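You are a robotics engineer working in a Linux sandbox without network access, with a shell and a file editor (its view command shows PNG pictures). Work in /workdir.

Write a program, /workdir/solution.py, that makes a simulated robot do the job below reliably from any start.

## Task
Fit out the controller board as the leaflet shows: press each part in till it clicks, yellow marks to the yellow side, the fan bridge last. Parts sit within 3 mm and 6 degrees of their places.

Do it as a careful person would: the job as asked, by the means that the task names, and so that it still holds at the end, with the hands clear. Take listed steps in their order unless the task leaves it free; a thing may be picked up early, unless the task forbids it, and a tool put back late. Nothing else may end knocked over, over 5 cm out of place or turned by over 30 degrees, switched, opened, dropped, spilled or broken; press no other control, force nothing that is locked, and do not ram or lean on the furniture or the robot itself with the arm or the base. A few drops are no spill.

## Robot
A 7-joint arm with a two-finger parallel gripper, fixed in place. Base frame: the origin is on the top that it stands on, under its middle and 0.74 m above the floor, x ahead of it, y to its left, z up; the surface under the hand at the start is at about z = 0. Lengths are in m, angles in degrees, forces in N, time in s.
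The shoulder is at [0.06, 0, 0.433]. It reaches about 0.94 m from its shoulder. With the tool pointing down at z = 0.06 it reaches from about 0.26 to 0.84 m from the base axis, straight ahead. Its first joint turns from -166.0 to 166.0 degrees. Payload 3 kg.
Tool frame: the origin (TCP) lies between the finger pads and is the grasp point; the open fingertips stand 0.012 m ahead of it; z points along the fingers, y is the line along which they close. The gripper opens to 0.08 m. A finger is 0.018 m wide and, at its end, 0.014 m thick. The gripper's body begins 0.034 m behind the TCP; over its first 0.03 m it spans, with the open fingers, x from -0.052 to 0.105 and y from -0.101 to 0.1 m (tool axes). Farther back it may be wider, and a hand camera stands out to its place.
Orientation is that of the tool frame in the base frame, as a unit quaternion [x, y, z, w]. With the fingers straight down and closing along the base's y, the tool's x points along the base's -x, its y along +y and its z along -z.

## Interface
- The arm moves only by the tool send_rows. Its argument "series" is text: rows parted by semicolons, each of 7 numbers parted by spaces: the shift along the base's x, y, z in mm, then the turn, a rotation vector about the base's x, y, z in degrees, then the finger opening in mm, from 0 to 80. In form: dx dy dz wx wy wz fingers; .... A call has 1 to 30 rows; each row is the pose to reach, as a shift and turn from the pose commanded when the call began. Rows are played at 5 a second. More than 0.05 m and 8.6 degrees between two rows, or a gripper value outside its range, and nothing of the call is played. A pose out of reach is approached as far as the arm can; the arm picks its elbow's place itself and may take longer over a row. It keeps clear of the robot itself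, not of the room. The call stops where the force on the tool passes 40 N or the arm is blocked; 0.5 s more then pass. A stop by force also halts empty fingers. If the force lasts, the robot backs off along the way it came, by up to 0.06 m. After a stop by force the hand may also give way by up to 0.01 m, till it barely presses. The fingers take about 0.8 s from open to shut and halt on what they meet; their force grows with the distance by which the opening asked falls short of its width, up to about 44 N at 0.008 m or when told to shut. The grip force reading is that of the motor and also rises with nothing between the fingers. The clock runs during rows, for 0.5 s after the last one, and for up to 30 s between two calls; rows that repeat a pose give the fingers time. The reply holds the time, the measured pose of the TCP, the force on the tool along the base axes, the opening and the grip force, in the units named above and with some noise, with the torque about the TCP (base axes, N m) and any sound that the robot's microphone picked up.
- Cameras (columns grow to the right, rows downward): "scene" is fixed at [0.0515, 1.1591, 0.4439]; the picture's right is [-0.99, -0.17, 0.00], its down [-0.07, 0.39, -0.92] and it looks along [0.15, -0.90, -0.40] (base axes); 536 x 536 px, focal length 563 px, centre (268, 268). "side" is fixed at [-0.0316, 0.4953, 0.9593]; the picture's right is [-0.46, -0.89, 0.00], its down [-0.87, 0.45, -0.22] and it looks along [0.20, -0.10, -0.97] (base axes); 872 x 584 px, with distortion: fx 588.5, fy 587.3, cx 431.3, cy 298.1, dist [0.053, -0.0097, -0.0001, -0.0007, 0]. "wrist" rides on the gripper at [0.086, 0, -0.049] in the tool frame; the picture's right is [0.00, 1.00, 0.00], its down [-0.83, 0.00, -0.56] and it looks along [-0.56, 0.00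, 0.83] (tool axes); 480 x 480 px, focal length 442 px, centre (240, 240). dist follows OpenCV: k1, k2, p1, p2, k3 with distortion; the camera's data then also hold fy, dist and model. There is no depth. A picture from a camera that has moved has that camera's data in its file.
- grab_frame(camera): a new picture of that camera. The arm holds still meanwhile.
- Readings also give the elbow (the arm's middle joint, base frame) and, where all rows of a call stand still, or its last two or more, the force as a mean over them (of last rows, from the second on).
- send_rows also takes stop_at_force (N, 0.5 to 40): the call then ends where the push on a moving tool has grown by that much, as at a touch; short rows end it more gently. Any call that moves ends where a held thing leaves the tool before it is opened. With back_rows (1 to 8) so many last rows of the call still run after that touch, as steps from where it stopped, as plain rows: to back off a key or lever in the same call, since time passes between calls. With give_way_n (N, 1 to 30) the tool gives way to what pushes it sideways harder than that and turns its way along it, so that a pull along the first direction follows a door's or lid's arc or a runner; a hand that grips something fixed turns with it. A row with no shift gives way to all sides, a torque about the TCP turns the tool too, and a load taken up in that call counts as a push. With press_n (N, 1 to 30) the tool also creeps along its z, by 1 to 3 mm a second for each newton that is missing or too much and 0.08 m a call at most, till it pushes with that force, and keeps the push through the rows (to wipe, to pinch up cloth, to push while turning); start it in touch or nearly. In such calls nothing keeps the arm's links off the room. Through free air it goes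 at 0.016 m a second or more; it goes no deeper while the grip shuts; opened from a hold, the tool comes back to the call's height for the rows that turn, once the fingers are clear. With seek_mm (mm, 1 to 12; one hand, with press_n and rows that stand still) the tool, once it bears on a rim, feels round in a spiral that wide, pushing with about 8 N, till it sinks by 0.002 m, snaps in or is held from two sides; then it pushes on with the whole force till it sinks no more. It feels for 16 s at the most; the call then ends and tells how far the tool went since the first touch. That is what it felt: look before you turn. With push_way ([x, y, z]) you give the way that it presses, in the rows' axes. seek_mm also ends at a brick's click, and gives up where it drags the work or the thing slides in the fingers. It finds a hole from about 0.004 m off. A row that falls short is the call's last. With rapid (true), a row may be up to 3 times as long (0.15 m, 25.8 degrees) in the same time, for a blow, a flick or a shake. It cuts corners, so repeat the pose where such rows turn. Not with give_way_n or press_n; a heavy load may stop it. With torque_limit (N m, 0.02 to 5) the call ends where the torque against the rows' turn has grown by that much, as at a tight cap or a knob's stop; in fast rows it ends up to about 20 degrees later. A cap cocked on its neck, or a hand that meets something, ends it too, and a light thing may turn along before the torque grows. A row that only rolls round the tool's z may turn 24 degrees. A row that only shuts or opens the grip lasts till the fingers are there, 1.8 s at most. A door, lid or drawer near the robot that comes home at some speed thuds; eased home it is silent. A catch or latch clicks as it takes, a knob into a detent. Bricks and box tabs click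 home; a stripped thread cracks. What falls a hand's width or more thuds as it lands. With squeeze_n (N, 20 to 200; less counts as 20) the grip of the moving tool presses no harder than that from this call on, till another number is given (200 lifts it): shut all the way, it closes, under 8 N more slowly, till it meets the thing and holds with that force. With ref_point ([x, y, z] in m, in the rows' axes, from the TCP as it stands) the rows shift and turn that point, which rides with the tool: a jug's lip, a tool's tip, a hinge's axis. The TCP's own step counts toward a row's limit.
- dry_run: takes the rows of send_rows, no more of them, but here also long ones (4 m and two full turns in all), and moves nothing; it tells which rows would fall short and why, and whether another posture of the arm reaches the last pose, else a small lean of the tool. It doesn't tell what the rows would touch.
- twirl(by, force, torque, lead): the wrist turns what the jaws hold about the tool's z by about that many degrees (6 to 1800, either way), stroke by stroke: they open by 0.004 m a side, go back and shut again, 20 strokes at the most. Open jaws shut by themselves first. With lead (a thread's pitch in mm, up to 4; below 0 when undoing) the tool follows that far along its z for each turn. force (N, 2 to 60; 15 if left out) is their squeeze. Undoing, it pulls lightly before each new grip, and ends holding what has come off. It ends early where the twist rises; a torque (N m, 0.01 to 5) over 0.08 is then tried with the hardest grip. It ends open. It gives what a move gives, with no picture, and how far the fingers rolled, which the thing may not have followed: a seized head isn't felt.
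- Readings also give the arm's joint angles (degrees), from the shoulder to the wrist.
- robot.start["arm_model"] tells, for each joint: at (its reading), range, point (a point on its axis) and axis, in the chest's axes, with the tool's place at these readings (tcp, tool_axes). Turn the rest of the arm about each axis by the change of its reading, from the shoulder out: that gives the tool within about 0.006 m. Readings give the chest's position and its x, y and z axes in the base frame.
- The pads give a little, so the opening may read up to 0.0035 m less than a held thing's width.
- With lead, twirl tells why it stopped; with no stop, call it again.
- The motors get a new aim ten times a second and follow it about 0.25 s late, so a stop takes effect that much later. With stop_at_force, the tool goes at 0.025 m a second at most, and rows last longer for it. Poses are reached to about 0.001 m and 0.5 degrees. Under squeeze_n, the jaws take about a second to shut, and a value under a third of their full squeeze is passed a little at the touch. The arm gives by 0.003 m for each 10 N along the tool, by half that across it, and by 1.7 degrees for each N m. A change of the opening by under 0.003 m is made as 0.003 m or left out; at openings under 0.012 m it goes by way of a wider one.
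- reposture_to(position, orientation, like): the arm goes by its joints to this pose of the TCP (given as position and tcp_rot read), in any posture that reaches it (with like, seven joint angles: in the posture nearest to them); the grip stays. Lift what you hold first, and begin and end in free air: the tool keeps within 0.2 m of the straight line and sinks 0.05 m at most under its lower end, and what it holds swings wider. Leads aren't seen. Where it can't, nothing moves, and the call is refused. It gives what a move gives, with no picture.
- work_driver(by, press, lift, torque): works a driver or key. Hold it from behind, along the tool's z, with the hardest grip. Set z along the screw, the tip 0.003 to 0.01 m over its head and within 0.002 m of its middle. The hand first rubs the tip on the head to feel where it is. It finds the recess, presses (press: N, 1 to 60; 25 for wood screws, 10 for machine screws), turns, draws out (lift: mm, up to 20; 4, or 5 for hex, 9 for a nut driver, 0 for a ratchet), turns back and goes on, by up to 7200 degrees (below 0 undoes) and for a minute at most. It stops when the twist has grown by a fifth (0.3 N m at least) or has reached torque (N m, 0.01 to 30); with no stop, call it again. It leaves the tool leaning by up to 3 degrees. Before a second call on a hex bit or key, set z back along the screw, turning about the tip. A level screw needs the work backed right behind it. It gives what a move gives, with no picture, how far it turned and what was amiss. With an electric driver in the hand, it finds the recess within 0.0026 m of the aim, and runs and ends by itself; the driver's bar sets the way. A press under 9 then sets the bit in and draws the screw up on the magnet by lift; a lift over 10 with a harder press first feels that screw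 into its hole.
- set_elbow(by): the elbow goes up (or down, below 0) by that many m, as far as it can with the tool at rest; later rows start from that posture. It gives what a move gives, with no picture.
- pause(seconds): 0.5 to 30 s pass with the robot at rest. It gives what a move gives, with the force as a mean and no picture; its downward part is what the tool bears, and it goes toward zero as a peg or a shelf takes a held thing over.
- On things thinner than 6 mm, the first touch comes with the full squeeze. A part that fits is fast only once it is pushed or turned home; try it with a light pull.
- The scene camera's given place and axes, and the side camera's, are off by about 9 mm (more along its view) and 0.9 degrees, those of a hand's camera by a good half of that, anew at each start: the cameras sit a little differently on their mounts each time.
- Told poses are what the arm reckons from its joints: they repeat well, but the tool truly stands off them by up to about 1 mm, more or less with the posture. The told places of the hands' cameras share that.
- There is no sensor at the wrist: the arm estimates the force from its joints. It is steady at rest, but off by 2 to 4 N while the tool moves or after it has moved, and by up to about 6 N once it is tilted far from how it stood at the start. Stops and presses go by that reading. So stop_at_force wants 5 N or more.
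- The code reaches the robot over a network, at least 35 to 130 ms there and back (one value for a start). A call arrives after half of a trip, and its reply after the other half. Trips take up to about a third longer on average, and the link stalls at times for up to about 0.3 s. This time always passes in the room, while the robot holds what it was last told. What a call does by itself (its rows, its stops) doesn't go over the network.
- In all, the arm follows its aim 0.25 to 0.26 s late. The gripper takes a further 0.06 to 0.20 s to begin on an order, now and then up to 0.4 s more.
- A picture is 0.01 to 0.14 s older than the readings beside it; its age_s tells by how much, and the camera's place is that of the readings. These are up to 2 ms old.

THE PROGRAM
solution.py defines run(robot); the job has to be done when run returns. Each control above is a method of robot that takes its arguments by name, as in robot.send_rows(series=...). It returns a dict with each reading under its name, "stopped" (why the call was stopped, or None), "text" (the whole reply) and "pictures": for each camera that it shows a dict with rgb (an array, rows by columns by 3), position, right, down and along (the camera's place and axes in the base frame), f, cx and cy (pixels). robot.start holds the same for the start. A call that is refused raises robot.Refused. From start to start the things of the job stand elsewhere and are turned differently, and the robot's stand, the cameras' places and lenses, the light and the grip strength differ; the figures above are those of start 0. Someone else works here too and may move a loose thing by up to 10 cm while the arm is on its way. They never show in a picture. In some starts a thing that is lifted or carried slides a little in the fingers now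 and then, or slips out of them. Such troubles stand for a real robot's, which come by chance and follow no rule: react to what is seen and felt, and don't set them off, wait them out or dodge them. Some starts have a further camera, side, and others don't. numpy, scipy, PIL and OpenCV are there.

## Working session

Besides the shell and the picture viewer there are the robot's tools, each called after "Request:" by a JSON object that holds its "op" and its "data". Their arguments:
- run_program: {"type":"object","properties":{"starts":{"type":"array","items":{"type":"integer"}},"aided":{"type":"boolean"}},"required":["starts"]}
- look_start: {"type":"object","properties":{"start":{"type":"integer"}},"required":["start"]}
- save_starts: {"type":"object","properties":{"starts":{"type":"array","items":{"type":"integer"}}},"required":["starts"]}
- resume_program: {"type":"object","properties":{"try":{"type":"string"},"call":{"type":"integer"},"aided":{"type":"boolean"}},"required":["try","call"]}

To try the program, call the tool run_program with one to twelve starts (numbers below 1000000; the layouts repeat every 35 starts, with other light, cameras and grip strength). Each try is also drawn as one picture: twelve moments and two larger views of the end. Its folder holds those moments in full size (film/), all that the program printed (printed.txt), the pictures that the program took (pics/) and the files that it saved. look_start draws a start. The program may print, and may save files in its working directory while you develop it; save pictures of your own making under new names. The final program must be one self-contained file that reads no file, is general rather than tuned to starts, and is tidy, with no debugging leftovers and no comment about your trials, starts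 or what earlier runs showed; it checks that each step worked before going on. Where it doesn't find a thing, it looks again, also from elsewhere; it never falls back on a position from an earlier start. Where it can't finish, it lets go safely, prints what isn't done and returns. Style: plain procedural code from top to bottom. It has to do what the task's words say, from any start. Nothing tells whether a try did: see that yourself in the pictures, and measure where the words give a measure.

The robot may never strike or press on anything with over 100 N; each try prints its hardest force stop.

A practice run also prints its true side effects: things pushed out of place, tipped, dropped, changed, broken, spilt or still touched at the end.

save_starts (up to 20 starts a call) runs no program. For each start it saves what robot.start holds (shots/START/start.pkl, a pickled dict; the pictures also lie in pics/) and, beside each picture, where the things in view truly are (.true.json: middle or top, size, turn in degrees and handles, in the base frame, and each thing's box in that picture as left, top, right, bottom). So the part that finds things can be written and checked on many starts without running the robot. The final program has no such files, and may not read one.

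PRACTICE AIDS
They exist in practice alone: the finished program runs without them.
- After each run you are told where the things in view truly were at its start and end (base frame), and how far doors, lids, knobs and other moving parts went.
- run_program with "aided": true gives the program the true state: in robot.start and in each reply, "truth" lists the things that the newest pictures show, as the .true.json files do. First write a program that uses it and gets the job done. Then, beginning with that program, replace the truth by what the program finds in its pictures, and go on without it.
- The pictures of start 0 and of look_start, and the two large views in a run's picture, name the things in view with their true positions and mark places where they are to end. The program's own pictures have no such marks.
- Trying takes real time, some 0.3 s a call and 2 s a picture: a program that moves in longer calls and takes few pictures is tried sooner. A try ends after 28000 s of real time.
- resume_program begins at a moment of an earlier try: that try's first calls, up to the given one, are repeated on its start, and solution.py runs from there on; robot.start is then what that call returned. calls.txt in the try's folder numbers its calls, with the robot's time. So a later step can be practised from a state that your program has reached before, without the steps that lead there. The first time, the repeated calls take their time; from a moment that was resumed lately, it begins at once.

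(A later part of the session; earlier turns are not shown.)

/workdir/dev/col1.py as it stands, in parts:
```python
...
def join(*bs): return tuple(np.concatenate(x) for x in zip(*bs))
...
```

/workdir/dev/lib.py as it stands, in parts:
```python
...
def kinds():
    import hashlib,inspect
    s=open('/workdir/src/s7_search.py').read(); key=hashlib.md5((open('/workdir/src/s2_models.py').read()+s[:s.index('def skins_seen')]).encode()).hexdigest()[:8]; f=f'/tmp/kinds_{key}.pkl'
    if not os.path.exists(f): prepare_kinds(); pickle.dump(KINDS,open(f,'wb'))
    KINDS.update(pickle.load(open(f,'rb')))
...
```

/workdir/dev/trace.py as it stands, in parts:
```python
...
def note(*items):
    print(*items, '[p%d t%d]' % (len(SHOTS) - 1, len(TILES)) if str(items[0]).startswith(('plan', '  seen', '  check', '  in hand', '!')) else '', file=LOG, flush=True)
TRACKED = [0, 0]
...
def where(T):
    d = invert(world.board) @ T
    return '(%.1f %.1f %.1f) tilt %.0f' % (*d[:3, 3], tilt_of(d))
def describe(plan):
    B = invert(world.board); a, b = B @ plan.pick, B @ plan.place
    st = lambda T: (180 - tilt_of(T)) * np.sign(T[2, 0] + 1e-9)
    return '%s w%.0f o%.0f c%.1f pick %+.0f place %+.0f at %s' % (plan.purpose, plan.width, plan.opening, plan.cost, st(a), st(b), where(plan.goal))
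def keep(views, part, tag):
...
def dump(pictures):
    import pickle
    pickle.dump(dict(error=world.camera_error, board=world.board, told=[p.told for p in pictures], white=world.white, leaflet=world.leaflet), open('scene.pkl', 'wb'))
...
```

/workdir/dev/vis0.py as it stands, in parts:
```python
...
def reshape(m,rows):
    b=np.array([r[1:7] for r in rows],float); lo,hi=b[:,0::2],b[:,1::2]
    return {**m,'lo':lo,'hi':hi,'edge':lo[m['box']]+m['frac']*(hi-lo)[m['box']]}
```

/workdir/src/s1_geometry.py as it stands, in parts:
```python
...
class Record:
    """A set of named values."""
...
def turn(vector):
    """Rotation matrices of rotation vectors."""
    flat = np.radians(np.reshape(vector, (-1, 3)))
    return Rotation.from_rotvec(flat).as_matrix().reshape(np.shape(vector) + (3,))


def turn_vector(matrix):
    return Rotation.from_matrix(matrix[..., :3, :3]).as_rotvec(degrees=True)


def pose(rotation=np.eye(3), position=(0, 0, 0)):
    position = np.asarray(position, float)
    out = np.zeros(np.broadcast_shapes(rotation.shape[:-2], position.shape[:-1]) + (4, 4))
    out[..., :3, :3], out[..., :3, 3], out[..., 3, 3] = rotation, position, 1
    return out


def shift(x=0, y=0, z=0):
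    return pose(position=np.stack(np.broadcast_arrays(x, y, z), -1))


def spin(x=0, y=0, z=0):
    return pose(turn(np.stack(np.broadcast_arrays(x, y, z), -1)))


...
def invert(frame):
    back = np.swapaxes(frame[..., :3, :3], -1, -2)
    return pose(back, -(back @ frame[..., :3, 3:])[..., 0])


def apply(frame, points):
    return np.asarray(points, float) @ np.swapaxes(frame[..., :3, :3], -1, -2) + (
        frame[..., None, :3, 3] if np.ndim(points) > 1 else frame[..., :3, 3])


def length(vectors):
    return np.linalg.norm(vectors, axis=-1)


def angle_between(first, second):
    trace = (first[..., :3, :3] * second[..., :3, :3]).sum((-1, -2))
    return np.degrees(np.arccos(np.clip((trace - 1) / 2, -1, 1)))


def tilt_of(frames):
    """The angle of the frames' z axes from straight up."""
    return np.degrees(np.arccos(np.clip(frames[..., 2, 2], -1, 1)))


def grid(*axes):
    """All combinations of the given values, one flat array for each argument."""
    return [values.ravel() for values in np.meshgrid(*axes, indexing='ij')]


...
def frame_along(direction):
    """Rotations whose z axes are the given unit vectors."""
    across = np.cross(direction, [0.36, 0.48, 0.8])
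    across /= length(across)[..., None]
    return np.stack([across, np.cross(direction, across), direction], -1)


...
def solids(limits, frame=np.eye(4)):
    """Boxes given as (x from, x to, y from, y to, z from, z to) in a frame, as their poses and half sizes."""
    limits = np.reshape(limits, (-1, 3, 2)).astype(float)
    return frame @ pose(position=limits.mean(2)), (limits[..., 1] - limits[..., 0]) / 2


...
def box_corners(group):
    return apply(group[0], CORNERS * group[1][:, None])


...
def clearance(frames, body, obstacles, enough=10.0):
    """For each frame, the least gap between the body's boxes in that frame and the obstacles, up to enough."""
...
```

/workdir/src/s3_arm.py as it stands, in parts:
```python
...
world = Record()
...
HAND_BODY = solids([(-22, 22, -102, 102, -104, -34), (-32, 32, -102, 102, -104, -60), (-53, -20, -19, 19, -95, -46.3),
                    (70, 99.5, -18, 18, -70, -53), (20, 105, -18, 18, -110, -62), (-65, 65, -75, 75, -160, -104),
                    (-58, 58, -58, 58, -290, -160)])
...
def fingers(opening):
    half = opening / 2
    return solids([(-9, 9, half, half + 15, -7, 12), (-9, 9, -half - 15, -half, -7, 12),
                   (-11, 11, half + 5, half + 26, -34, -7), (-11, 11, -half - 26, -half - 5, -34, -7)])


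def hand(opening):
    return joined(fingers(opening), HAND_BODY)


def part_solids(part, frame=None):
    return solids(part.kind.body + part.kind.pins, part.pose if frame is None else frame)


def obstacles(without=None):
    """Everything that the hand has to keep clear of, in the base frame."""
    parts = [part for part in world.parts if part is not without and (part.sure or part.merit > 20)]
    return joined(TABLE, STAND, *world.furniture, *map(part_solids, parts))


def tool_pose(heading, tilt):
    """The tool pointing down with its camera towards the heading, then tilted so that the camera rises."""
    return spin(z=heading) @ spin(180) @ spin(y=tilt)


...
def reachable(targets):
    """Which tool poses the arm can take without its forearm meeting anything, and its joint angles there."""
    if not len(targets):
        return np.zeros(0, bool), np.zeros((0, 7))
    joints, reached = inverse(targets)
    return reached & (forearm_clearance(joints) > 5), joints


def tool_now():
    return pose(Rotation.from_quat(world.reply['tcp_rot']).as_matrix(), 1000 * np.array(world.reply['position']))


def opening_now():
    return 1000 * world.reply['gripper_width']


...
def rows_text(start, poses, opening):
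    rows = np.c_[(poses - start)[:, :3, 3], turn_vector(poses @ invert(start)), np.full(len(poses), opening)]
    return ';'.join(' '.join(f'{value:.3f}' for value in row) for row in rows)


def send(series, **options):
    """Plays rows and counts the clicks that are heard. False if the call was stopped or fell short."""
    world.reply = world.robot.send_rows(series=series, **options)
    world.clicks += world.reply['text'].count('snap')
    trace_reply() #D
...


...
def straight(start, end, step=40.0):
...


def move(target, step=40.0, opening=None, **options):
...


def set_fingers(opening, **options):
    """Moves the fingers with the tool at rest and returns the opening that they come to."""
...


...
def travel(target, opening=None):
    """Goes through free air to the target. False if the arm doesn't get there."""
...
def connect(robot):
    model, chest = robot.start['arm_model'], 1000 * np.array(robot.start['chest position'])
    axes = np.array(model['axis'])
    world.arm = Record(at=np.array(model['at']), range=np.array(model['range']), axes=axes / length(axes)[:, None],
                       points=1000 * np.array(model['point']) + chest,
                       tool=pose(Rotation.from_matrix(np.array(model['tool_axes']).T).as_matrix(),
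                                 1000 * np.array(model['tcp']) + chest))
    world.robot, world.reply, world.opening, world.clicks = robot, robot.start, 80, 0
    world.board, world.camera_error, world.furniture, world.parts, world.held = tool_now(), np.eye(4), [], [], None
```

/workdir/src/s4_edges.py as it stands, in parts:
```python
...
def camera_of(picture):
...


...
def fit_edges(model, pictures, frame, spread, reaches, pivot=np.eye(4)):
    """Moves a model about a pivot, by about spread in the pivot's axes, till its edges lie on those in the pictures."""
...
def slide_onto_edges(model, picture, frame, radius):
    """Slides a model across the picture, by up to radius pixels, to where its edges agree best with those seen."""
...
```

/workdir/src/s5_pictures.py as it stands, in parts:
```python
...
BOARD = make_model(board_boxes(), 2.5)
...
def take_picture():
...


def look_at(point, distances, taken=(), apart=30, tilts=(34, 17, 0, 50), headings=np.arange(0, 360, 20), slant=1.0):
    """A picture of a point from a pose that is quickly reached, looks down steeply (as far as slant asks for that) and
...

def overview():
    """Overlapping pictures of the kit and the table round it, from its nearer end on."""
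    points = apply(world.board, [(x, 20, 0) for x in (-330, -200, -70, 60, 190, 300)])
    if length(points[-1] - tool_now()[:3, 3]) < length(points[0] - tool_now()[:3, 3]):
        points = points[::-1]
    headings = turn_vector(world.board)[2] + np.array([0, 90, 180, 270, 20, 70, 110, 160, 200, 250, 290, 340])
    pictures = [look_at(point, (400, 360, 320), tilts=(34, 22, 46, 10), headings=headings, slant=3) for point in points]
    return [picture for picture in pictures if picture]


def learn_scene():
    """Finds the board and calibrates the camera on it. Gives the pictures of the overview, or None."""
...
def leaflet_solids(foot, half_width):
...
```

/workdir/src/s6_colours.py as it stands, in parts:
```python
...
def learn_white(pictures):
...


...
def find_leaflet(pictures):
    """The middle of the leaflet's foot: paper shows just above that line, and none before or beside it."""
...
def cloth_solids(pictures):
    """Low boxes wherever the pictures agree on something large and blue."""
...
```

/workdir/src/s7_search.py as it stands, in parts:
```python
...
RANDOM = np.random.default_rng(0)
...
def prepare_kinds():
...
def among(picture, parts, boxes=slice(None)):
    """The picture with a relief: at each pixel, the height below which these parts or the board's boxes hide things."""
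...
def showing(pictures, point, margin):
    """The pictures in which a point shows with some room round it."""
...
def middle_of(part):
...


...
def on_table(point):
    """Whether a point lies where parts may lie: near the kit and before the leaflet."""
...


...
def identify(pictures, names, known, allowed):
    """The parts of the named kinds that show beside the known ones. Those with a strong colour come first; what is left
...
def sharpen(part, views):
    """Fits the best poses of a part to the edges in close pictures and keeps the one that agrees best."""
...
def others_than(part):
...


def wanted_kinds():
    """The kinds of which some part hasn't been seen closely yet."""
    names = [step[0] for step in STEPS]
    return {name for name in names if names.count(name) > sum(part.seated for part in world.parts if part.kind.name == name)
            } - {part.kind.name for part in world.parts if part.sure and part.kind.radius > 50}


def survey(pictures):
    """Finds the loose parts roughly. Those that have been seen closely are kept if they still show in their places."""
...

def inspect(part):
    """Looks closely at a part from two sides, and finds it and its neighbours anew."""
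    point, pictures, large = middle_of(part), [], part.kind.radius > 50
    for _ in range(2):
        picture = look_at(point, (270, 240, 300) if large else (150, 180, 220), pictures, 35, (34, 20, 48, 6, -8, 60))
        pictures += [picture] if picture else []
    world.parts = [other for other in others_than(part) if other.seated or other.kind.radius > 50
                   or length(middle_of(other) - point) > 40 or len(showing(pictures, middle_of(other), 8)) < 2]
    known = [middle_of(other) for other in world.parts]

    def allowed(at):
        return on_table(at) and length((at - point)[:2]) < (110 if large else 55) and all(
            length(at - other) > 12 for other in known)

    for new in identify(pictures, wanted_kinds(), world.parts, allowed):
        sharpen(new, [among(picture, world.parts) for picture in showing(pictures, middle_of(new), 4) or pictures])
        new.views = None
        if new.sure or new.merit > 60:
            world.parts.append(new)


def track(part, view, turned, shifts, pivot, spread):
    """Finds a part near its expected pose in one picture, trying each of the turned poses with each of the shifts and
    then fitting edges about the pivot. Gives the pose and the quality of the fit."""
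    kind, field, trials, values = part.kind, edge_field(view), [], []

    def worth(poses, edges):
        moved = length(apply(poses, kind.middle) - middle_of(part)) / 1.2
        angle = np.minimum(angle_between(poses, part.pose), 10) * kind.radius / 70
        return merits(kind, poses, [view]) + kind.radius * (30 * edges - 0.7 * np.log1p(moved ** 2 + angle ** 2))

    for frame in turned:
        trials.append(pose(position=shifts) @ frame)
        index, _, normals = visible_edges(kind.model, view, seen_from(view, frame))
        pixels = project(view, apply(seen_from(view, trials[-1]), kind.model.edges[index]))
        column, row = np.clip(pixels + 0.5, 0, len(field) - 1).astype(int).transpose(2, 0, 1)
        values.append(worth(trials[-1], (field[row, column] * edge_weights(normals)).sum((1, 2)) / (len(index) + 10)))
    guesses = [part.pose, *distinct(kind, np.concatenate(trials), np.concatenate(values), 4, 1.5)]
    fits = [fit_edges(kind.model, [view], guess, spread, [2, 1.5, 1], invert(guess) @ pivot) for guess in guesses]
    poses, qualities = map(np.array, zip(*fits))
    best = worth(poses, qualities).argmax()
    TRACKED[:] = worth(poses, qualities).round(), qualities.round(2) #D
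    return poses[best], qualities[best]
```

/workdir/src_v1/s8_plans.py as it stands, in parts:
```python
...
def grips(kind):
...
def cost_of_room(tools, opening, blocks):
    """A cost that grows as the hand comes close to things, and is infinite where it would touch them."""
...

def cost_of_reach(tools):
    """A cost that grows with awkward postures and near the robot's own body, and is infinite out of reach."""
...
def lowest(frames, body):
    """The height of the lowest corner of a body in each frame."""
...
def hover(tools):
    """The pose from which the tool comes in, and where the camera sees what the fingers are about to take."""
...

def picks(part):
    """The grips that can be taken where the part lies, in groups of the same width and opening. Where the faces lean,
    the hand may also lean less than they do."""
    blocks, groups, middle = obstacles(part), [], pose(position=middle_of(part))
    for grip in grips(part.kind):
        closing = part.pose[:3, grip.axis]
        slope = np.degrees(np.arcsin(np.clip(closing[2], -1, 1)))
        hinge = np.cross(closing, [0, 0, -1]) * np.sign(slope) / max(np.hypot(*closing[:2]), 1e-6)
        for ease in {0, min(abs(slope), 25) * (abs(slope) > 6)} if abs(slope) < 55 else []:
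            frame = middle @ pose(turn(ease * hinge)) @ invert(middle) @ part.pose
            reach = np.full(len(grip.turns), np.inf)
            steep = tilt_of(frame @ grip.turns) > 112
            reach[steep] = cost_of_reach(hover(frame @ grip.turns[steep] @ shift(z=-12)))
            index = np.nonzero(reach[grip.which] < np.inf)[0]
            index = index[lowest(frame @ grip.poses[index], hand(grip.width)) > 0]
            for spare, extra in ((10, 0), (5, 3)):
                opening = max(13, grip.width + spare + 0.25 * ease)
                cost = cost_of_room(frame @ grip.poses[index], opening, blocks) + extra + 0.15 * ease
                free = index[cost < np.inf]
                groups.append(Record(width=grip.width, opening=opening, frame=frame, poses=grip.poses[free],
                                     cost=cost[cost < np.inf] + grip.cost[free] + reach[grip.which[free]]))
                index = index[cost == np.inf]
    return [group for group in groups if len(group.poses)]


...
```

```bash
cd /workdir; python - <<'E'
import re
p='src/s8_plans.py'; s=open(p).read()
a=s.index('def picks(part):'); 
new='''def picks(part, skews=(0,)):
    """The grips that can be taken where the part lies, in groups of the same width and opening. Where the faces lean,
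    the hand may also lean less than they do. Grips that are skewed against the faces aren't firm."""
    blocks, groups, middle = obstacles(part), [], pose(position=middle_of(part))
    outline = apply(invert(middle) @ part.pose, part.kind.corners)
    for grip in grips(part.kind):
        closing = part.pose[:3, grip.axis]
        slope = np.degrees(np.arcsin(np.clip(closing[2], -1, 1)))
        hinge = np.cross(closing, [0, 0, -1]) * np.sign(slope) / max(np.hypot(*closing[:2]), 1e-6)
        eases = sorted({0, min(abs(slope), 25) * (abs(slope) > 6)}) if abs(slope) < 55 else []
        for ease, skew in zip(*grid(eases, skews)):
            turned = spin(z=skew) @ pose(turn(ease * hinge))
            frame = middle @ turned @ invert(middle) @ part.pose
            width = 2 * abs(outline @ frame[:3, grip.axis]).max() if skew else grip.width
            reach = np.full(len(grip.turns), np.inf)
            steep = (tilt_of(frame @ grip.turns) > 112) & (width < 65)
            reach[steep] = cost_of_reach(hover(frame @ grip.turns[steep] @ shift(z=-12)))
            index = np.nonzero(reach[grip.which] < np.inf)[0]
            index = index[lowest(frame @ grip.poses[index], hand(width)) > 0]
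            for spare, extra in ((10, 0), (5, 3)):
                opening = max(13, width + spare + 0.25 * ease)
                cost = cost_of_room(frame @ grip.poses[index], opening, blocks) + extra + 0.15 * (ease + abs(skew))
                free = index[cost < np.inf]
                groups.append(Record(width=width, opening=opening, frame=frame, poses=grip.poses[free], firm=not skew,
                                     cost=cost[cost < np.inf] + grip.cost[free] + reach[grip.which[free]]))
                index = index[cost == np.inf]
    return [group for group in groups if len(group.poses)]


def kit_places(part, next_tools, away_from):
    """Free places on the kit, turned every way, from which the hand can take the part again in the given ways."""
    size, blocks = part.kind.radius, obstacles(part)
    x, y, heading = grid(np.arange(-282, 283, 12), np.arange(-86, 107, 12), np.arange(0, 360, 15))
    places = world.board @ shift(x, y, KIT_TOP) @ spin(z=heading)
    if away_from:
        places = places[length(places[:, :3, 3] - middle_of(away_from)) > 110 + size]
    plot = solids([(-24, 24, -size - 4, size + 4, 2, 30) if size > 50 else (-17, 17, -17, 17, 2, 30)])
    places = places[clearance(places, plot, blocks, 1) > 0]
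    corners = abs(apply(invert(world.board) @ places, box_corners(plot)[0] * 0.7) - (0, 10, 0)).max(1)
    margin = np.minimum(300 - corners[:, 0], 110 - corners[:, 1])
    some = RANDOM.permutation(np.nonzero(margin > -3)[0])[:2500]
    places = places[some]
    cost = 0.004 * length(places[:, :3, 3] - middle_of(part)) + 0.15 * np.maximum(0, 10 - margin[some])
    for tool in next_tools:
        cost = cost + cost_of_room(places @ tool, 52 if size > 50 else 38, blocks)
    places, cost = places[cost < np.inf], cost[cost < np.inf]
    cost = cost + cost_of_reach(places @ next_tools[0])
    return places[cost < np.inf], cost[cost < np.inf]


def set_down(kind, turns):
    """The turned poses moved so that the part's middle is over the origin and its lowest corner is at zero."""
    middles = apply(turns, kind.middle)
    return shift(-middles[:, 0], -middles[:, 1], -apply(turns, kind.corners)[..., 2].min(1)) @ turns


def goals(part, seat, away_from):
    """What can be done with a part, the most useful first: to seat it, stand it on its pins, or lay it down. Gives the
    purpose, places with their costs, and the part's poses at a place."""
    kind, tilt = part.kind, tilt_of(part.pose)
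    if seat and (kind.tipping is None or tilt < 40):
        places = world.board @ shift(*seat) @ spin(z=[0] if kind.keyed else [0, 180])
        yield 'seat', places, np.zeros(len(places)), np.eye(4)[None]
    if kind.tipping:
        lean, way = grid(np.linspace(-1, 1, 5) * kind.tipping, (0, 90))
        yield ('stand', *kit_places(part, shift(z=26) @ tool_pose(np.array([0, 90]), 0), away_from),
               set_down(kind, spin(y=lean) @ spin(z=way)))
    tilts = tilt_of(kind.rests).round()
    for rest in sorted(set(tilts[(tilts > 0) & (tilts < max(tilt + 20, 110))] // 20)):
        turns = set_down(kind, kind.rests[tilts // 20 == rest])
        height = max(16.5, apply(turns[0], kind.middle)[2] + 6)
        again = shift(z=height) @ tool_pose(0, min(54, tilt_of(turns[0])))
        yield ('lay', *kit_places(part, again[None], away_from), turns)


def released(width):
    """The opening that frees a thing of this width."""
    return max(13, width + 5)


def alike(first, second, angle=10, distance=15):
    return (angle_between(first, second) < angle) & (length((first - second)[..., :3, 3]) < distance)


def cost_of_failures(tools):
    return sum((5 * alike(tools, failed) for failed in world.failures), np.zeros(len(tools)))


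def pairings(part, group, purpose, places, place_cost, turns):
    """The best ways to take the part by a grip of the group and bring it to a place."""
    grip, way = grid(np.arange(len(group.poses)), np.arange(len(turns)))
    tools, seating = turns[way] @ group.poses[grip], purpose == 'seat'
    tips, body = lowest(tools, fingers(group.width)), lowest(tools, HAND_BODY)
    cost = (group.cost + cost_of_failures(group.frame @ group.poses))[grip]
    if seating:
        cost += 0.12 * (180 - tilt_of(tools)) + 5 * np.maximum(0, tools[:, 2, 0] - 0.3)
        fit = np.full(len(tools), group.firm)
    else:
        cost += 0.3 * np.maximum(0, 6 - body) + 1.2 * np.maximum(0, 2 - tips)
        cost += 0.3 * tilt_of(turns[way]) * (purpose == 'stand')
        fit = (tips > 0.3) & (body > -9) & (group.firm | (turns[way, 2, :3] @ part.pose[2, :3] > 0.9))
    fit &= tilt_of(tools) > 115
    pair, place = grid(np.nonzero(fit)[0][np.argsort(cost[fit])][:6000 if seating else 250], np.arange(len(places)))
    some = RANDOM.permutation(len(pair))[:6000]
    pair, place = pair[some], place[some]
    ends = places[place] @ tools[pair]
    total = cost[pair] + place_cost[place] + cost_of_failures(ends)
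    total += cost_of_room(ends, released(group.width), obstacles(part))
    some = np.argsort(total)[:min(400, (total < np.inf).sum())]
    total[some] += cost_of_reach(hover(ends[some]))
    return [Record(part=part, purpose=purpose, cost=total[i], width=group.width, opening=group.opening, firm=group.firm,
                   pick=group.frame @ group.poses[grip[pair[i]]], grip=group.poses[grip[pair[i]]], place=ends[i],
                   goal=places[place[i]] @ turns[way[pair[i]]]) for i in some if total[i] < np.inf]


def passable(tool, width, opening, blocks):
    """Whether the hand gets from this pose to its hover pose when open, and straight up when shut."""
    ways = straight(tool, hover(tool), 12), shift(z=[0, 9, 18]) @ tool
    gaps = [clearance(way, hand(between), blocks, 2).min() for way, between in zip(ways, (opening, width))]
    return min(gaps) > 0 and reachable(np.concatenate(ways))[0].all()


def best_plan(part, groups, seat, away_from=None):
    """The best move that brings the part nearer to its seat, or away from another part. None if there is none."""
    blocks = obstacles(part)
    for goal in goals(part, seat, away_from) if groups else []:
        barred = []
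        for plan in sorted((plan for group in groups for plan in pairings(part, group, *goal)), key=lambda p: p.cost):
            ends = [(plan.place, released(plan.width))] + [(plan.pick, plan.opening)] * (not world.held)
            if len(barred) < 80 and not any(alike(tool, np.reshape(barred, (-1, 4, 4)), 4, 3).any() for tool, _ in ends):
                blocked = [tool for tool, opening in ends if not passable(tool, plan.width, opening, blocks)]
                if not blocked:
                    return plan
                barred += blocked
    return None


def plan_for(part, seat, away_from=None):
    """A move for a part that lies loose, with a firm grip if possible. None if it can't be lifted."""
    gaps = clearance(shift(z=[0, 9, 18]) @ part.pose, solids(part.kind.body), obstacles(part), 1)
    if gaps[1:].min() < min(gaps[0], 0) - 1.5:
        return None
    return (best_plan(part, picks(part), seat, away_from)
            or best_plan(part, picks(part, (-42, -28, -14, 14, 28, 42)), seat, away_from))


def in_the_way_of(part, seat):
    """A loose part without which, and those that lie nearer, this one could be moved. None if there is none."""
    everything, own = world.parts, solids(part.kind.body)
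    gaps = {other: clearance(part.pose[None], own, part_solids(other), 130)[0]
            for other in others_than(part) if not other.seated}
    for other in sorted((other for other in gaps if gaps[other] < 130), key=gaps.get)[:4]:
        world.parts = others_than(other)
        if plan_for(part, seat):
            world.parts = everything
            return other
    world.parts = everything
    return None
'''
open(p,'w').write(s[:a]+new)

p='src/s7_search.py'; s=open(p).read()
s=s.replace('''    """The kinds of which some part hasn't been seen closely yet."""
    names = [step[0] for step in STEPS]
    return {name for name in names if names.count(name) > sum(part.seated for part in world.parts if part.kind.name == name)
            } - {part.kind.name for part in world.parts if part.sure and part.kind.radius > 50}
''','''    """The kinds to look for: those of the steps still to do, but not the bridge while its place is known."""
    steps = STEPS[sum(part.seated for part in world.parts):]
    return {step[0] for step in steps} - {part.kind.name for part in world.parts if part.sure and part.kind.radius > 50}
''')
a=s.index('def inspect(part):'); b=s.index('def track(')
s=s[:a]+'''def look_from_sides(point, count, distances, apart, taken=()):
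    pictures = []
    for _ in range(count):
        picture = look_at(point, distances, [*taken, *pictures], apart, (34, 20, 48, 6, -8, 60))
        pictures += [picture] if picture else []
    return pictures


def inspect(part):
    """Looks closely at a part from two sides, and finds it and its neighbours anew. True if such a part is there."""
    point, large = middle_of(part), part.kind.radius > 50
    pictures = look_from_sides(point, 2, (270, 240, 300) if large else (150, 180, 220), 35, part.views or ())
    world.parts = [other for other in others_than(part) if other.seated or other.kind.radius > 50
                   or length(middle_of(other) - point) > 40 or len(showing(pictures, middle_of(other), 8)) < 2]
    known = [middle_of(other) for other in world.parts]

    def allowed(at):
        near = length((at - point)[:2]) < (110 if large else 55)
        return near and on_table(at) and all(length(at - other) > 12 for other in known)

    found = identify(pictures, wanted_kinds(), world.parts, allowed) if pictures else []
    for new in found:
        sharpen(new, [among(picture, world.parts) for picture in showing(pictures, middle_of(new), 4) or pictures])
        new.views = None if new.sure else [Record(told=picture.told) for picture in pictures]
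        if new.sure or new.merit > 60:
            world.parts.append(new)
    return any(new.kind is part.kind and new in world.parts for new in found)


def find_again(part):
    """Looks for a part that may have moved: closely where it was, and if it isn't there, round about."""
    if not inspect(part):
        note('! look around') #D
        survey(look_from_sides(middle_of(part), 3, (330, 290, 370), 25))


def find(name):
    """A loose part of this kind that has been seen closely. If none is known, looks at whatever might be one, then
    over the whole table again."""
    for attempt in range(4):
        if attempt > 1:
            note('! overview') #D
            survey(overview(40 * (attempt - 2)))
        for part in sorted(world.parts, key=lambda part: (part.kind.name != name, -part.merit)) + [None]:
            ready = [other for other in world.parts if other.kind.name == name and other.sure and not other.seated]
            if ready:
                return min(ready, key=lambda other: tilt_of(other.pose))
            if part in world.parts and not part.sure and (part.kind.name == name or attempt and part.merit > 40):
                find_again(part) if part.kind.name == name and part.merit > 100 else inspect(part)
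    return None


'''+s[b:]
open(p,'w').write(s)

p='src/s5_pictures.py'; s=open(p).read()
s=s.replace('def overview():','def overview(aside=0):').replace("points = apply(world.board, [(x, 20, 0) for x in (-330, -200, -70, 60, 190, 300)])","points = apply(world.board, [(x + aside, 20 - 2 * aside, 0) for x in (-330, -200, -70, 60, 190, 300)])")
open(p,'w').write(s)

p='src/s3_arm.py'; s=open(p).read()
s=s.replace("world.robot, world.reply, world.opening, world.clicks = robot, robot.start, 80, 0","world.robot, world.reply, world.opening, world.clicks, world.failures = robot, robot.start, 80, 0, []")
open(p,'w').write(s)
E
cat > src/s9_actions.py <<'E'


# ------------------------------------------------------------------------------------------------- handling the parts

def go_exactly(target):
    for _ in range(3):
        if not move(target, 12) or alike(target, tool_now(), 0.2, 0.35):
            break


def lower(depth, force, step=1.0):
    """Goes straight down by that depth or till the force has grown by that much. True if something was felt."""
    move(shift(z=-depth) @ tool_now(), step, stop_at_force=force)
    note('    lower %.1f' % depth, 'z %.2f' % tool_now()[2, 3], bool(world.reply['stopped'])) #D
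    return bool(world.reply['stopped'])


def holding():
    return opening_now() > 2


def twins(kind, poses):
    """The poses, and for a keyed part also those the other way round."""
    return (poses[:, None] @ spin(z=[0, 180][:1 + kind.keyed])).reshape(-1, 4, 4)


def still_there(part):
    """Checks in a new picture that the part lies as expected, and corrects its place across the line of sight."""
    view, middle = among(take_picture(), others_than(part)), middle_of(part)
    sight = middle - camera_of(view)[:3, 3]
    pivot = pose(frame_along(sight / length(sight)), middle)
    x, y = grid(np.arange(-5, 5.1, 0.5), np.arange(-5, 5.1, 0.5))
    frame, quality = track(part, view, twins(part.kind, part.pose[None]), np.c_[x, y] @ pivot[:3, :2].T, pivot,
                           [1, 1, 0.2, *np.array([1, 1, 2]) * min(1, 30 / part.kind.radius)])
    moved = apply(frame, part.kind.middle) - middle
    note('  check moved', moved.round(1), angle_between(frame, part.pose).round(), *TRACKED) #D
    keep([view], Record(kind=part.kind, pose=frame), 'check') #D
    if quality < 0.08 or length(moved) > 3 or angle_between(frame, part.pose) > 12:
        return False
    part.pose = pose(position=moved) @ part.pose
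    return True


def pick_up(plan):
    """Takes the part by the planned grip and lifts it a little. False if it isn't in the hand then."""
    part, offset = plan.part, invert(plan.part.pose) @ plan.pick
    if not travel(hover(plan.pick), plan.opening):
        return False
    if not still_there(part) and cost_of_failures(plan.pick[None])[0] == 0:
        return False
    target = part.pose @ offset
    room = lowest(target, fingers(plan.opening)) - apply(part.pose, part.kind.corners)[:, 2].min()
    if move(shift(z=2) @ target, 8, stop_at_force=12):
        go_exactly(shift(z=-0.7 * (room < 1.5)) @ target)
        part.in_hand = pose(position=(invert(tool_now()) @ target)[:3, 3] * [1, 0, 1]) @ invert(plan.grip)
        width = set_fingers(0)
        note('  grip %.1f of %.1f' % (width, plan.width), 'room %.1f' % room, 'off', (tool_now() - target)[:3, 3].round(1)) #D
        plan.firm &= abs(width + 0.8 - plan.width) < 2.5
        if holding() and (plan.firm or plan.purpose != 'seat'):
            world.held = part
            move(shift(z=18) @ tool_now(), 6)
            return True
        set_fingers(max(plan.opening, width + 5))
    note('! no grip', (tool_now() - target)[:3, 3].round(1)) #D
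    move(hover(target), 10)
    return False


def look_in_hand():
    """Measures in a new picture how the part sits between the fingers, and gives the picture."""
    part, picture = world.held, take_picture()
    view, pads = among(picture, []), picture.tool @ shift(z=8)
    part.pose = picture.tool @ part.in_hand
    x, z = grid(np.arange(-6, 6.1, 0.5), np.arange(-6, 6.1, 0.5))
    turned = pads @ spin(y=np.arange(-28, 29, 4)) @ invert(pads) @ part.pose
    frame, quality = track(part, view, turned, np.c_[x, 0 * x, z] @ pads[:3, :3].T, pads, [0.7, 0.5, 0.7, 0.7, 3, 0.7])
    d = invert(pads) @ frame @ invert(part.pose) @ pads; note('  in hand', d[:3, 3].round(1), turn_vector(d).round(1), *TRACKED) #D
    keep([view], Record(kind=part.kind, pose=frame), 'hand') #D
    if quality > 0.1:
        part.pose, part.in_hand = frame, invert(picture.tool) @ frame
    return picture


def seen_goal(picture, goal):
    """A place on the board, corrected so that the board round it agrees with the picture."""
    view = among(picture, world.parts, slice(0))
    guess, pivot = slide_onto_edges(BOARD, view, world.board, 10), invert(world.board) @ goal
    frame, quality = fit_edges(BOARD, [view], guess, [2, 2, 1.5, 0.3, 0.3, 0.4], [5, 3, 2, 1.5, 1], pivot)
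    d = invert(goal) @ frame @ pivot; note('  board', d[:3, 3].round(1), turn_vector(d).round(1), 'q %.2f' % quality) #D
    keep([view], Record(kind=Record(model=BOARD, middle=pivot[:3, 3], radius=25, name='board'), pose=frame), 'board') #D
    return frame @ pivot if quality > 0.12 else goal


def let_go():
    part = world.held
    part.pose, part.sure, world.held = tool_now() @ part.in_hand, False, None
    set_fingers(released(opening_now() + 0.8))
    move(hover(tool_now()), 10)


def put_down(plan):
    """Lowers the part till it touches, and leaves it there."""
    if move(shift(z=5) @ plan.goal @ invert(world.held.in_hand), 4, stop_at_force=10):
        lower(11, 6, 0.7)
    let_go()


def press_home(part):
    """Presses with the shut fingertips on a part that stands in its slot. True if it clicks or is all the way in."""
    kind, clicks = part.kind, world.clicks
    depth, top = -kind.corners[:, 2].min(), kind.corners[:, 2].max()
    for spot in [(-85, 0, 13), (85, 0, 13), (0, 0, top)] if kind.radius > 50 else [(0, 0, top)] * 2:
        tools = pose(position=apply(part.pose, spot)) @ tool_pose(np.arange(0, 360, 15), 0) @ shift(z=-12)
        cost = cost_of_room(tools, 0, obstacles(part)) + cost_of_reach(tools) + 0.02 * angle_between(tools, tool_now())
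        tool = tools[cost.argmin()]
        if cost.min() == np.inf or not travel(shift(z=depth + 20) @ tool, 0):
            return False
        go_exactly(shift(z=depth + 4) @ tool)
        standing = lower(depth + 8, 6) and -2 < (tool_now() - tool)[2, 3] < depth + 1.5
        note('  touch at %.1f' % (tool_now() - tool)[2, 3]) #D
        if standing:
            lower(depth + 16, 34)
        height = (tool_now() - tool)[2, 3]
        note('  pressed to %.1f' % height, world.clicks - clicks) #D
        move(shift(z=depth + 20) @ tool, 10)
        if not standing:
            return False
        if world.clicks > clicks and kind.radius < 50:
            break
    return world.clicks > clicks or abs(height) < 0.8


def insert(plan):
    """Feels the held part into its slot and presses it home. False if it's still in the hand after that. A leaning
    hand only sets it in lightly, since the part would swivel between the pads."""
    part, depth = world.held, -world.held.kind.corners[:, 2].min()
    for twist in (0, 0, 1, -1):
        go_exactly(shift(z=depth + 4) @ plan.goal @ invert(part.in_hand))
        if not holding():
            break
        goal = seen_goal(look_in_hand(), plan.goal)
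        if not fits(plan):
            break
        go_exactly(shift(z=depth + 1.5) @ goal @ spin(z=twist * 70 / part.kind.radius) @ invert(part.in_hand))
        clicks, force = world.clicks, 30 if tilt_of(tool_now()) > 160 else 10
        send(rows_text(tool_now(), np.array([tool_now()] * 10), 0), press_n=force, seek_mm=2.5, push_way=[0, 0, -1])
        height = (tool_now() @ part.in_hand - goal)[2, 3]
        note('  sought to', (invert(goal) @ tool_now() @ part.in_hand)[:3, 3].round(1), 'of', depth, 'clicks', world.clicks - clicks, 'width %.1f' % opening_now()) #D
        if holding() and (world.clicks > clicks or height < depth - 1.3):
            let_go()
            part.pose = goal
            part.sure = part.seated = world.clicks > clicks and part.kind.radius < 50 or press_home(part)
            return True
        move(shift(z=max(4, depth + 4 - height)) @ tool_now())
    return False


def fits(plan):
    """Whether the hand has room at the planned place, as the part sits in it now."""
    tool = plan.goal @ invert(world.held.in_hand)
    return clearance(tool[None], hand(opening_now()), obstacles(world.held), 2)[0] > -1.5 and reachable(tool[None])[0][0]


def carry_out(plan, seat):
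    """Brings the part to the planned place. If that fails, finds another for the grip as it is, or puts it back."""
    part, back = plan.part, Record(purpose='back', goal=plan.part.pose, firm=False)
    note('plan', part.kind.name, describe(plan), 't=%.0f' % world.reply['time_s']) #D
    if not pick_up(plan):
        world.failures.append(plan.pick)
    for attempt in range(4):
        if not world.held:
            break
        arrived = holding() and travel(shift(z=18) @ plan.goal @ invert(part.in_hand))
        if arrived and plan.firm and plan.purpose != 'seat':
            look_in_hand()
        if not holding():
            note('! dropped') #D
            part.pose, world.held = pose(position=[*tool_now()[:2, 3], KIT_TOP]), None
        elif plan is back or arrived and plan.purpose != 'seat' and fits(plan):
            put_down(plan)
        elif not (arrived and plan.purpose == 'seat' and insert(plan)) and holding():
            world.failures.append(plan.place)
            grip = Record(width=opening_now(), opening=0, frame=tool_now() @ part.in_hand, firm=True,
                          poses=invert(part.in_hand)[None], cost=np.zeros(1))
            plan = attempt < 2 and best_plan(part, [grip], None if plan.purpose == 'seat' else seat) or back
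            note('! replan', 'back' if plan is back else describe(plan)) #D
    if world.held:
        let_go()
    if not part.seated:
        find_again(part)


def fit(name, seat):
    """Brings a part of this kind into its seat, in as many moves as it takes."""
    world.failures = []
    for _ in range(14):
        part = find(name)
        if not part:
            return False
        plan = plan_for(part, seat)
        if plan:
            carry_out(plan, seat)
            if part.seated:
                return True
            continue
        other = in_the_way_of(part, seat)
        note('! no plan for', name, where(part.pose), 'in the way', other and other.kind.name) #D
        plan = other and other.sure and plan_for(other, None, part)
        if plan:
            carry_out(plan, None)
        else:
            inspect(other or part)
    return False


def explore():
    """Finds the board, what stands round it, and the loose parts. False if the board isn't found."""
    pictures = learn_scene() or learn_scene()
    if not pictures:
        return False
    learn_white(pictures)
    foot = find_leaflet(pictures)
    world.leaflet = world.board @ shift(y=240) if foot is None else foot
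    if foot is not None:
        world.furniture[1] = leaflet_solids(foot @ shift(y=-3), 215)
    world.furniture.append(cloth_solids(pictures))
    dump(pictures) #D
    survey(pictures)
    return True


def run(robot):
    connect(robot)
    prepare_kinds()
    undone = list(STEPS)
    if explore():
        while undone and fit(undone[0][0], undone[0][1:]):
            undone.pop(0)
    move(shift(z=max(0, 200 - tool_now()[2, 3])) @ tool_now(), opening=80, stop_at_force=15)
    print('Not fitted: ' + ', '.join(step[0] for step in undone) if undone else 'All parts are fitted.')
E
cat >> dev/trace.py <<'E'
_fit = fit
def fit(name, seat):
    t = world.reply['time_s']
    if not _fit(name, seat):
        note('! FAILED', name); print('FAILED', name)
        world.parts.append(Record(kind=KINDS[name], pose=shift(z=-500), sure=True, seated=True, merit=0, views=None))
    return True
E
dev/build.sh; cd dev; python t6.py 2>&1 | cut -c1-330
```

```text
1755 solution.py
  holder q 0.12
014_start13 [ 80. 196.] err [-1.  0.] 0 cloth 46 12 12s
 fbr 3054 e4/2; ppl 477 e1/-2; ppl 446 e1/4; rfu 304 e1/-22; rdr 229 e2/15; bdr 214 e4/3; bdr 208 e2/-2; bdr 207 e3/-8; mst 128 e3/4; bfu 113 e7/-43; rre 444 e2/9; rra 413 e2/20;
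  holder q 0.10
014_start21 [-40. 208.] err [-4. -1.] 1 cloth 45 12 13s
 fbr 3211 e1/1; ppl 468 e1/-1; ppl 443 e2/-6; rfu 305 e1/-25; bdr 303 e2/5; bfu 261 e2/-18; bdr 236 e3/-2; bdr 215 e3/3; rdr 205 e5/-4; mst 128 e2/8; rre 518 e2/7; rra 450 e3/5;
  holder q 0.07
014_start25 [ 70. 195.] cloth 45 12 11s
 fbr 3493 e4/2; ppl 466 e2/4; ppl 453 e1/-4; rfu 297 e2/-20; bfu 278 e1/-12; rdr 248 e4/0; bdr 218 e3/-1; bdr 216 e2/-3; mst 134 e1/3; rra 456 e1/17; rdr 138 e151/68; rre 22 e7/8;
  holder q 0.15
014_start26 [ 70. 194.] cloth 47 12 13s
 fbr 3887 e8/0; ppl 489 e1/-10; ppl 478 e2/5; rfu 328 e1/-3; bfu 312 e2/7; bdr 311 e2/-3; rdr 272 e1/-12; bdr 264 e1/5; bdr 210 e1/-5; mst 150 e4/11; rre 634 e1/13; rra 508 e1/9;
  holder q 0.15
014_start27 [-30. 190.] err [-8. -1.] 1 cloth 46 12 14s
 fbr 3250 e3/2; ppl 460 e2/5; ppl 414 e2/5; bfu 306 e2/-1; rfu 303 e1/-15; rdr 292 e3/-2; bdr 214 e1/-3; bdr 198 e3/-4; mst 152 e4/6; rra 433 e1/9; rre 140 e5/-34; bdr 121 e4/-9;
  holder q 0.15
014_start30 [-20. 204.] err [3. 0.] -1 cloth 47 12 19s
 fbr 2783 e3/20; ppl 467 e6/7; ppl 442 e2/3; bdr 309 e2/2; rfu 296 e1/2; bdr 275 e4/-4; bfu 265 e1/-27; bdr 217 e1/-5; mst 151 e3/6; rre 668 e2/1; rra 476 e1/12; rdr 142 e1/-14;
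  holder q 0.12
014_start32 [-40. 209.] cloth 49 12 19s
 fbr 3643 e3/1; ppl 460 e2/1; ppl 455 e3/2; bfu 297 e3/-3; rfu 288 e2/-26; rdr 238 e2/-5; bdr 235 e2/-39; bdr 204 e2/-0; bdr 190 e2/-2; mst 142 e5/9; rra 467 e6/16; rre 387 e3/-0;
  holder q 0.12
014_start4 [-110.  168.] cloth 46 12 16s
 fbr 3156 e19/12; ppl 483 e2/5; ppl 451 e1/5; rfu 280 e1/-1; bfu 266 e3/-3; rdr 236 e3/-6; bdr 193 e3/1; bdr 184 e2/1; mst 139 e3/7; rre 564 e3/3; rra 387 e1/1; rdr 162 e106/70;
```

Request:
{"op": "run_program", "data": {"starts": [0,2,13], "aided": true}}

```text
start 0: the program ran to its end; ended at 15 s after 3 calls; force stops 0; side effects: none; picture: runs/024_start0/film.png
truly, at the start (base frame, m): blue stepper driver middle [0.187, 0.666, 0.019], turned 113.0 degrees; blue stepper driver middle [0.123, 0.331, 0.01], turned -85.0 degrees; blue stepper driver middle [0.109, 0.651, 0.007], turned 40.0 degrees; red stepper driver middle [0.251, 0.698, 0.01], turned 162.0 degrees; red blade fuse middle [0.265, 0.538, 0.015], turned -80.0 degrees; blue blade fuse middle [0.377, 0.424, 0.003], turned -156.0 degrees; grey relay middle [0.323, 0.124, 0.02], turned -41.0 degrees; silver radio module middle [0.326, 0.183, 0.02], turned 118.0 degrees; green terminal plug middle [0.283, 0.214, 0.019], turned -137.0 degrees; green terminal plug middle [0.249, 0.128, 0.019], turned 162.0 degrees; purple memory stick middle [0.215, 0.108, 0.031], turned -90.0 degrees; orange fan bridge middle [0.334, 0.555, 0.03], turned -90.0 degrees; leaflet middle [0.549, 0.368, 0.133], turned -90.0 degrees; controller board middle [0.24, 0.37, 0.029], turned -90.0 degrees; controller kit board middle [0.25, 0.37, 0.011], turned -90.0 degrees
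truly, at the end (base frame, m): blue stepper driver middle [0.187, 0.666, 0.019], turned 113.0 degrees; blue stepper driver middle [0.123, 0.331, 0.01], turned -85.0 degrees; blue stepper driver middle [0.109, 0.651, 0.007], turned 40.0 degrees; red stepper driver middle [0.251, 0.698, 0.01], turned 162.0 degrees; red blade fuse middle [0.265, 0.538, 0.015], turned -80.0 degrees; blue blade fuse middle [0.377, 0.424, 0.003], turned -156.0 degrees; grey relay middle [0.323, 0.124, 0.02], turned -41.0 degrees; silver radio module middle [0.326, 0.183, 0.02], turned 118.0 degrees; green terminal plug middle [0.283, 0.214, 0.019], turned -137.0 degrees; green terminal plug middle [0.249, 0.128, 0.019], turned 162.0 degrees; purple memory stick middle [0.215, 0.108, 0.031], turned -90.0 degrees; orange fan bridge middle [0.334, 0.555, 0.03], turned -90.0 degrees; leaflet middle [0.549, 0.368, 0.133], turned -90.0 degrees; controller board middle [0.24, 0.37, 0.029], turned -90.0 degrees; controller kit board middle [0.25, 0.37, 0.011], turned -90.0 degrees
CRASH cture()
  File "solution.py", line 1738, in take_picture
    pickle.dump(st, open('state%03d.pkl' % len(SHOTS), 'wb')); SHOTS.append(0)
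    ~~~~~~~~~~~^^^^^^^^^^^^^^^^^^^^^^^^^^^^^^^^^^^^^^^^^^^^^^
_pickle.PicklingError: Can't pickle <class '<run_path>.Record'>: import of module '<run_path>' failed

seated 0 cpu 12

start 2: the program ran to its end; ended at 14 s after 3 calls; force stops 0; side effects: none; picture: runs/024_start2/film.png
truly, at the start (base frame, m): blue stepper driver middle [0.13, 0.626, 0.011], turned 140.0 degrees; blue stepper driver middle [0.142, 0.419, 0.019], turned 153.0 degrees; blue stepper driver middle [0.147, 0.694, 0.019], turned -62.0 degrees; red stepper driver middle [0.337, 0.781, 0.008], turned -175.0 degrees; red blade fuse middle [0.381, 0.534, 0.003], turned -51.0 degrees; blue blade fuse middle [0.286, 0.67, 0.015], turned 25.0 degrees; grey relay middle [0.245, 0.315, 0.03], turned -90.0 degrees; silver radio module middle [0.287, 0.274, 0.02], turned 107.0 degrees; green terminal plug middle [0.322, 0.207, 0.019], turned 60.0 degrees; green terminal plug middle [0.303, 0.154, 0.011], turned 150.0 degrees; purple memory stick middle [0.215, 0.208, 0.031], turned -90.0 degrees; orange fan bridge middle [0.334, 0.655, 0.03], turned -90.0 degrees; controller board middle [0.24, 0.47, 0.029], turned -90.0 degrees; controller kit board middle [0.25, 0.47, 0.011], turned -90.0 degrees; leaflet middle [0.533, 0.477, 0.133], turned -93.0 degrees
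truly, at the end (base frame, m): blue stepper driver middle [0.13, 0.626, 0.011], turned 140.0 degrees; blue stepper driver middle [0.142, 0.419, 0.019], turned 153.0 degrees; blue stepper driver middle [0.147, 0.694, 0.019], turned -62.0 degrees; red stepper driver middle [0.337, 0.781, 0.008], turned -175.0 degrees; red blade fuse middle [0.381, 0.534, 0.003], turned -51.0 degrees; blue blade fuse middle [0.286, 0.67, 0.015], turned 25.0 degrees; grey relay middle [0.245, 0.315, 0.03], turned -90.0 degrees; silver radio module middle [0.287, 0.274, 0.02], turned 107.0 degrees; green terminal plug middle [0.322, 0.207, 0.019], turned 60.0 degrees; green terminal plug middle [0.303, 0.154, 0.011], turned 150.0 degrees; purple memory stick middle [0.215, 0.208, 0.031], turned -90.0 degrees; orange fan bridge middle [0.334, 0.655, 0.03], turned -90.0 degrees; controller board middle [0.24, 0.47, 0.029], turned -90.0 degrees; controller kit board middle [0.25, 0.47, 0.011], turned -90.0 degrees; leaflet middle [0.533, 0.477, 0.133], turned -93.0 degrees
CRASH cture()
  File "solution.py", line 1738, in take_picture
    pickle.dump(st, open('state%03d.pkl' % len(SHOTS), 'wb')); SHOTS.append(0)
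    ~~~~~~~~~~~^^^^^^^^^^^^^^^^^^^^^^^^^^^^^^^^^^^^^^^^^^^^^^
_pickle.PicklingError: Can't pickle <class '<run_path>.Record'>: import of module '<run_path>' failed

seated 0 cpu 11

start 13: the program ran to its end; ended at 14 s after 3 calls; force stops 0; side effects: none; picture: runs/024_start13/film.png
truly, at the start (base frame, m): blue stepper driver middle [0.252, 0.798, 0.01], turned -143.0 degrees; blue stepper driver middle [0.146, 0.601, 0.019], turned 69.0 degrees; blue stepper driver middle [0.142, 0.644, 0.019], turned -4.0 degrees; red stepper driver middle [0.261, 0.784, 0.011], turned 7.0 degrees; red blade fuse middle [0.379, 0.443, 0.003], turned -81.0 degrees; blue blade fuse middle [0.362, 0.52, 0.013], turned 51.0 degrees; grey relay middle [0.26, 0.213, 0.02], turned 174.0 degrees; silver radio module middle [0.321, 0.236, 0.02], turned -153.0 degrees; green terminal plug middle [0.272, 0.3, 0.019], turned -43.0 degrees; green terminal plug middle [0.308, 0.282, 0.019], turned -177.0 degrees; purple memory stick middle [0.215, 0.208, 0.031], turned -90.0 degrees; orange fan bridge middle [0.334, 0.655, 0.03], turned -90.0 degrees; controller board middle [0.24, 0.47, 0.029], turned -90.0 degrees; controller kit board middle [0.25, 0.47, 0.011], turned -90.0 degrees; leaflet middle [0.532, 0.399, 0.133], turned -85.0 degrees
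truly, at the end (base frame, m): blue stepper driver middle [0.252, 0.798, 0.01], turned -143.0 degrees; blue stepper driver middle [0.146, 0.601, 0.019], turned 69.0 degrees; blue stepper driver middle [0.142, 0.644, 0.019], turned -4.0 degrees; red stepper driver middle [0.261, 0.784, 0.011], turned 7.0 degrees; red blade fuse middle [0.379, 0.443, 0.003], turned -81.0 degrees; blue blade fuse middle [0.362, 0.52, 0.013], turned 51.0 degrees; grey relay middle [0.26, 0.213, 0.02], turned 174.0 degrees; silver radio module middle [0.321, 0.236, 0.02], turned -153.0 degrees; green terminal plug middle [0.272, 0.3, 0.019], turned -43.0 degrees; green terminal plug middle [0.308, 0.282, 0.019], turned -177.0 degrees; purple memory stick middle [0.215, 0.208, 0.031], turned -90.0 degrees; orange fan bridge middle [0.334, 0.655, 0.03], turned -90.0 degrees; leaflet middle [0.532, 0.399, 0.133], turned -85.0 degrees; controller board middle [0.24, 0.47, 0.029], turned -90.0 degrees; controller kit board middle [0.25, 0.47, 0.011], turned -90.0 degrees
CRASH cture()
  File "solution.py", line 1738, in take_picture
    pickle.dump(st, open('state%03d.pkl' % len(SHOTS), 'wb')); SHOTS.append(0)
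    ~~~~~~~~~~~^^^^^^^^^^^^^^^^^^^^^^^^^^^^^^^^^^^^^^^^^^^^^^
_pickle.PicklingError: Can't pickle <class '<run_path>.Record'>: import of module '<run_path>' failed

seated 0 cpu 12
```

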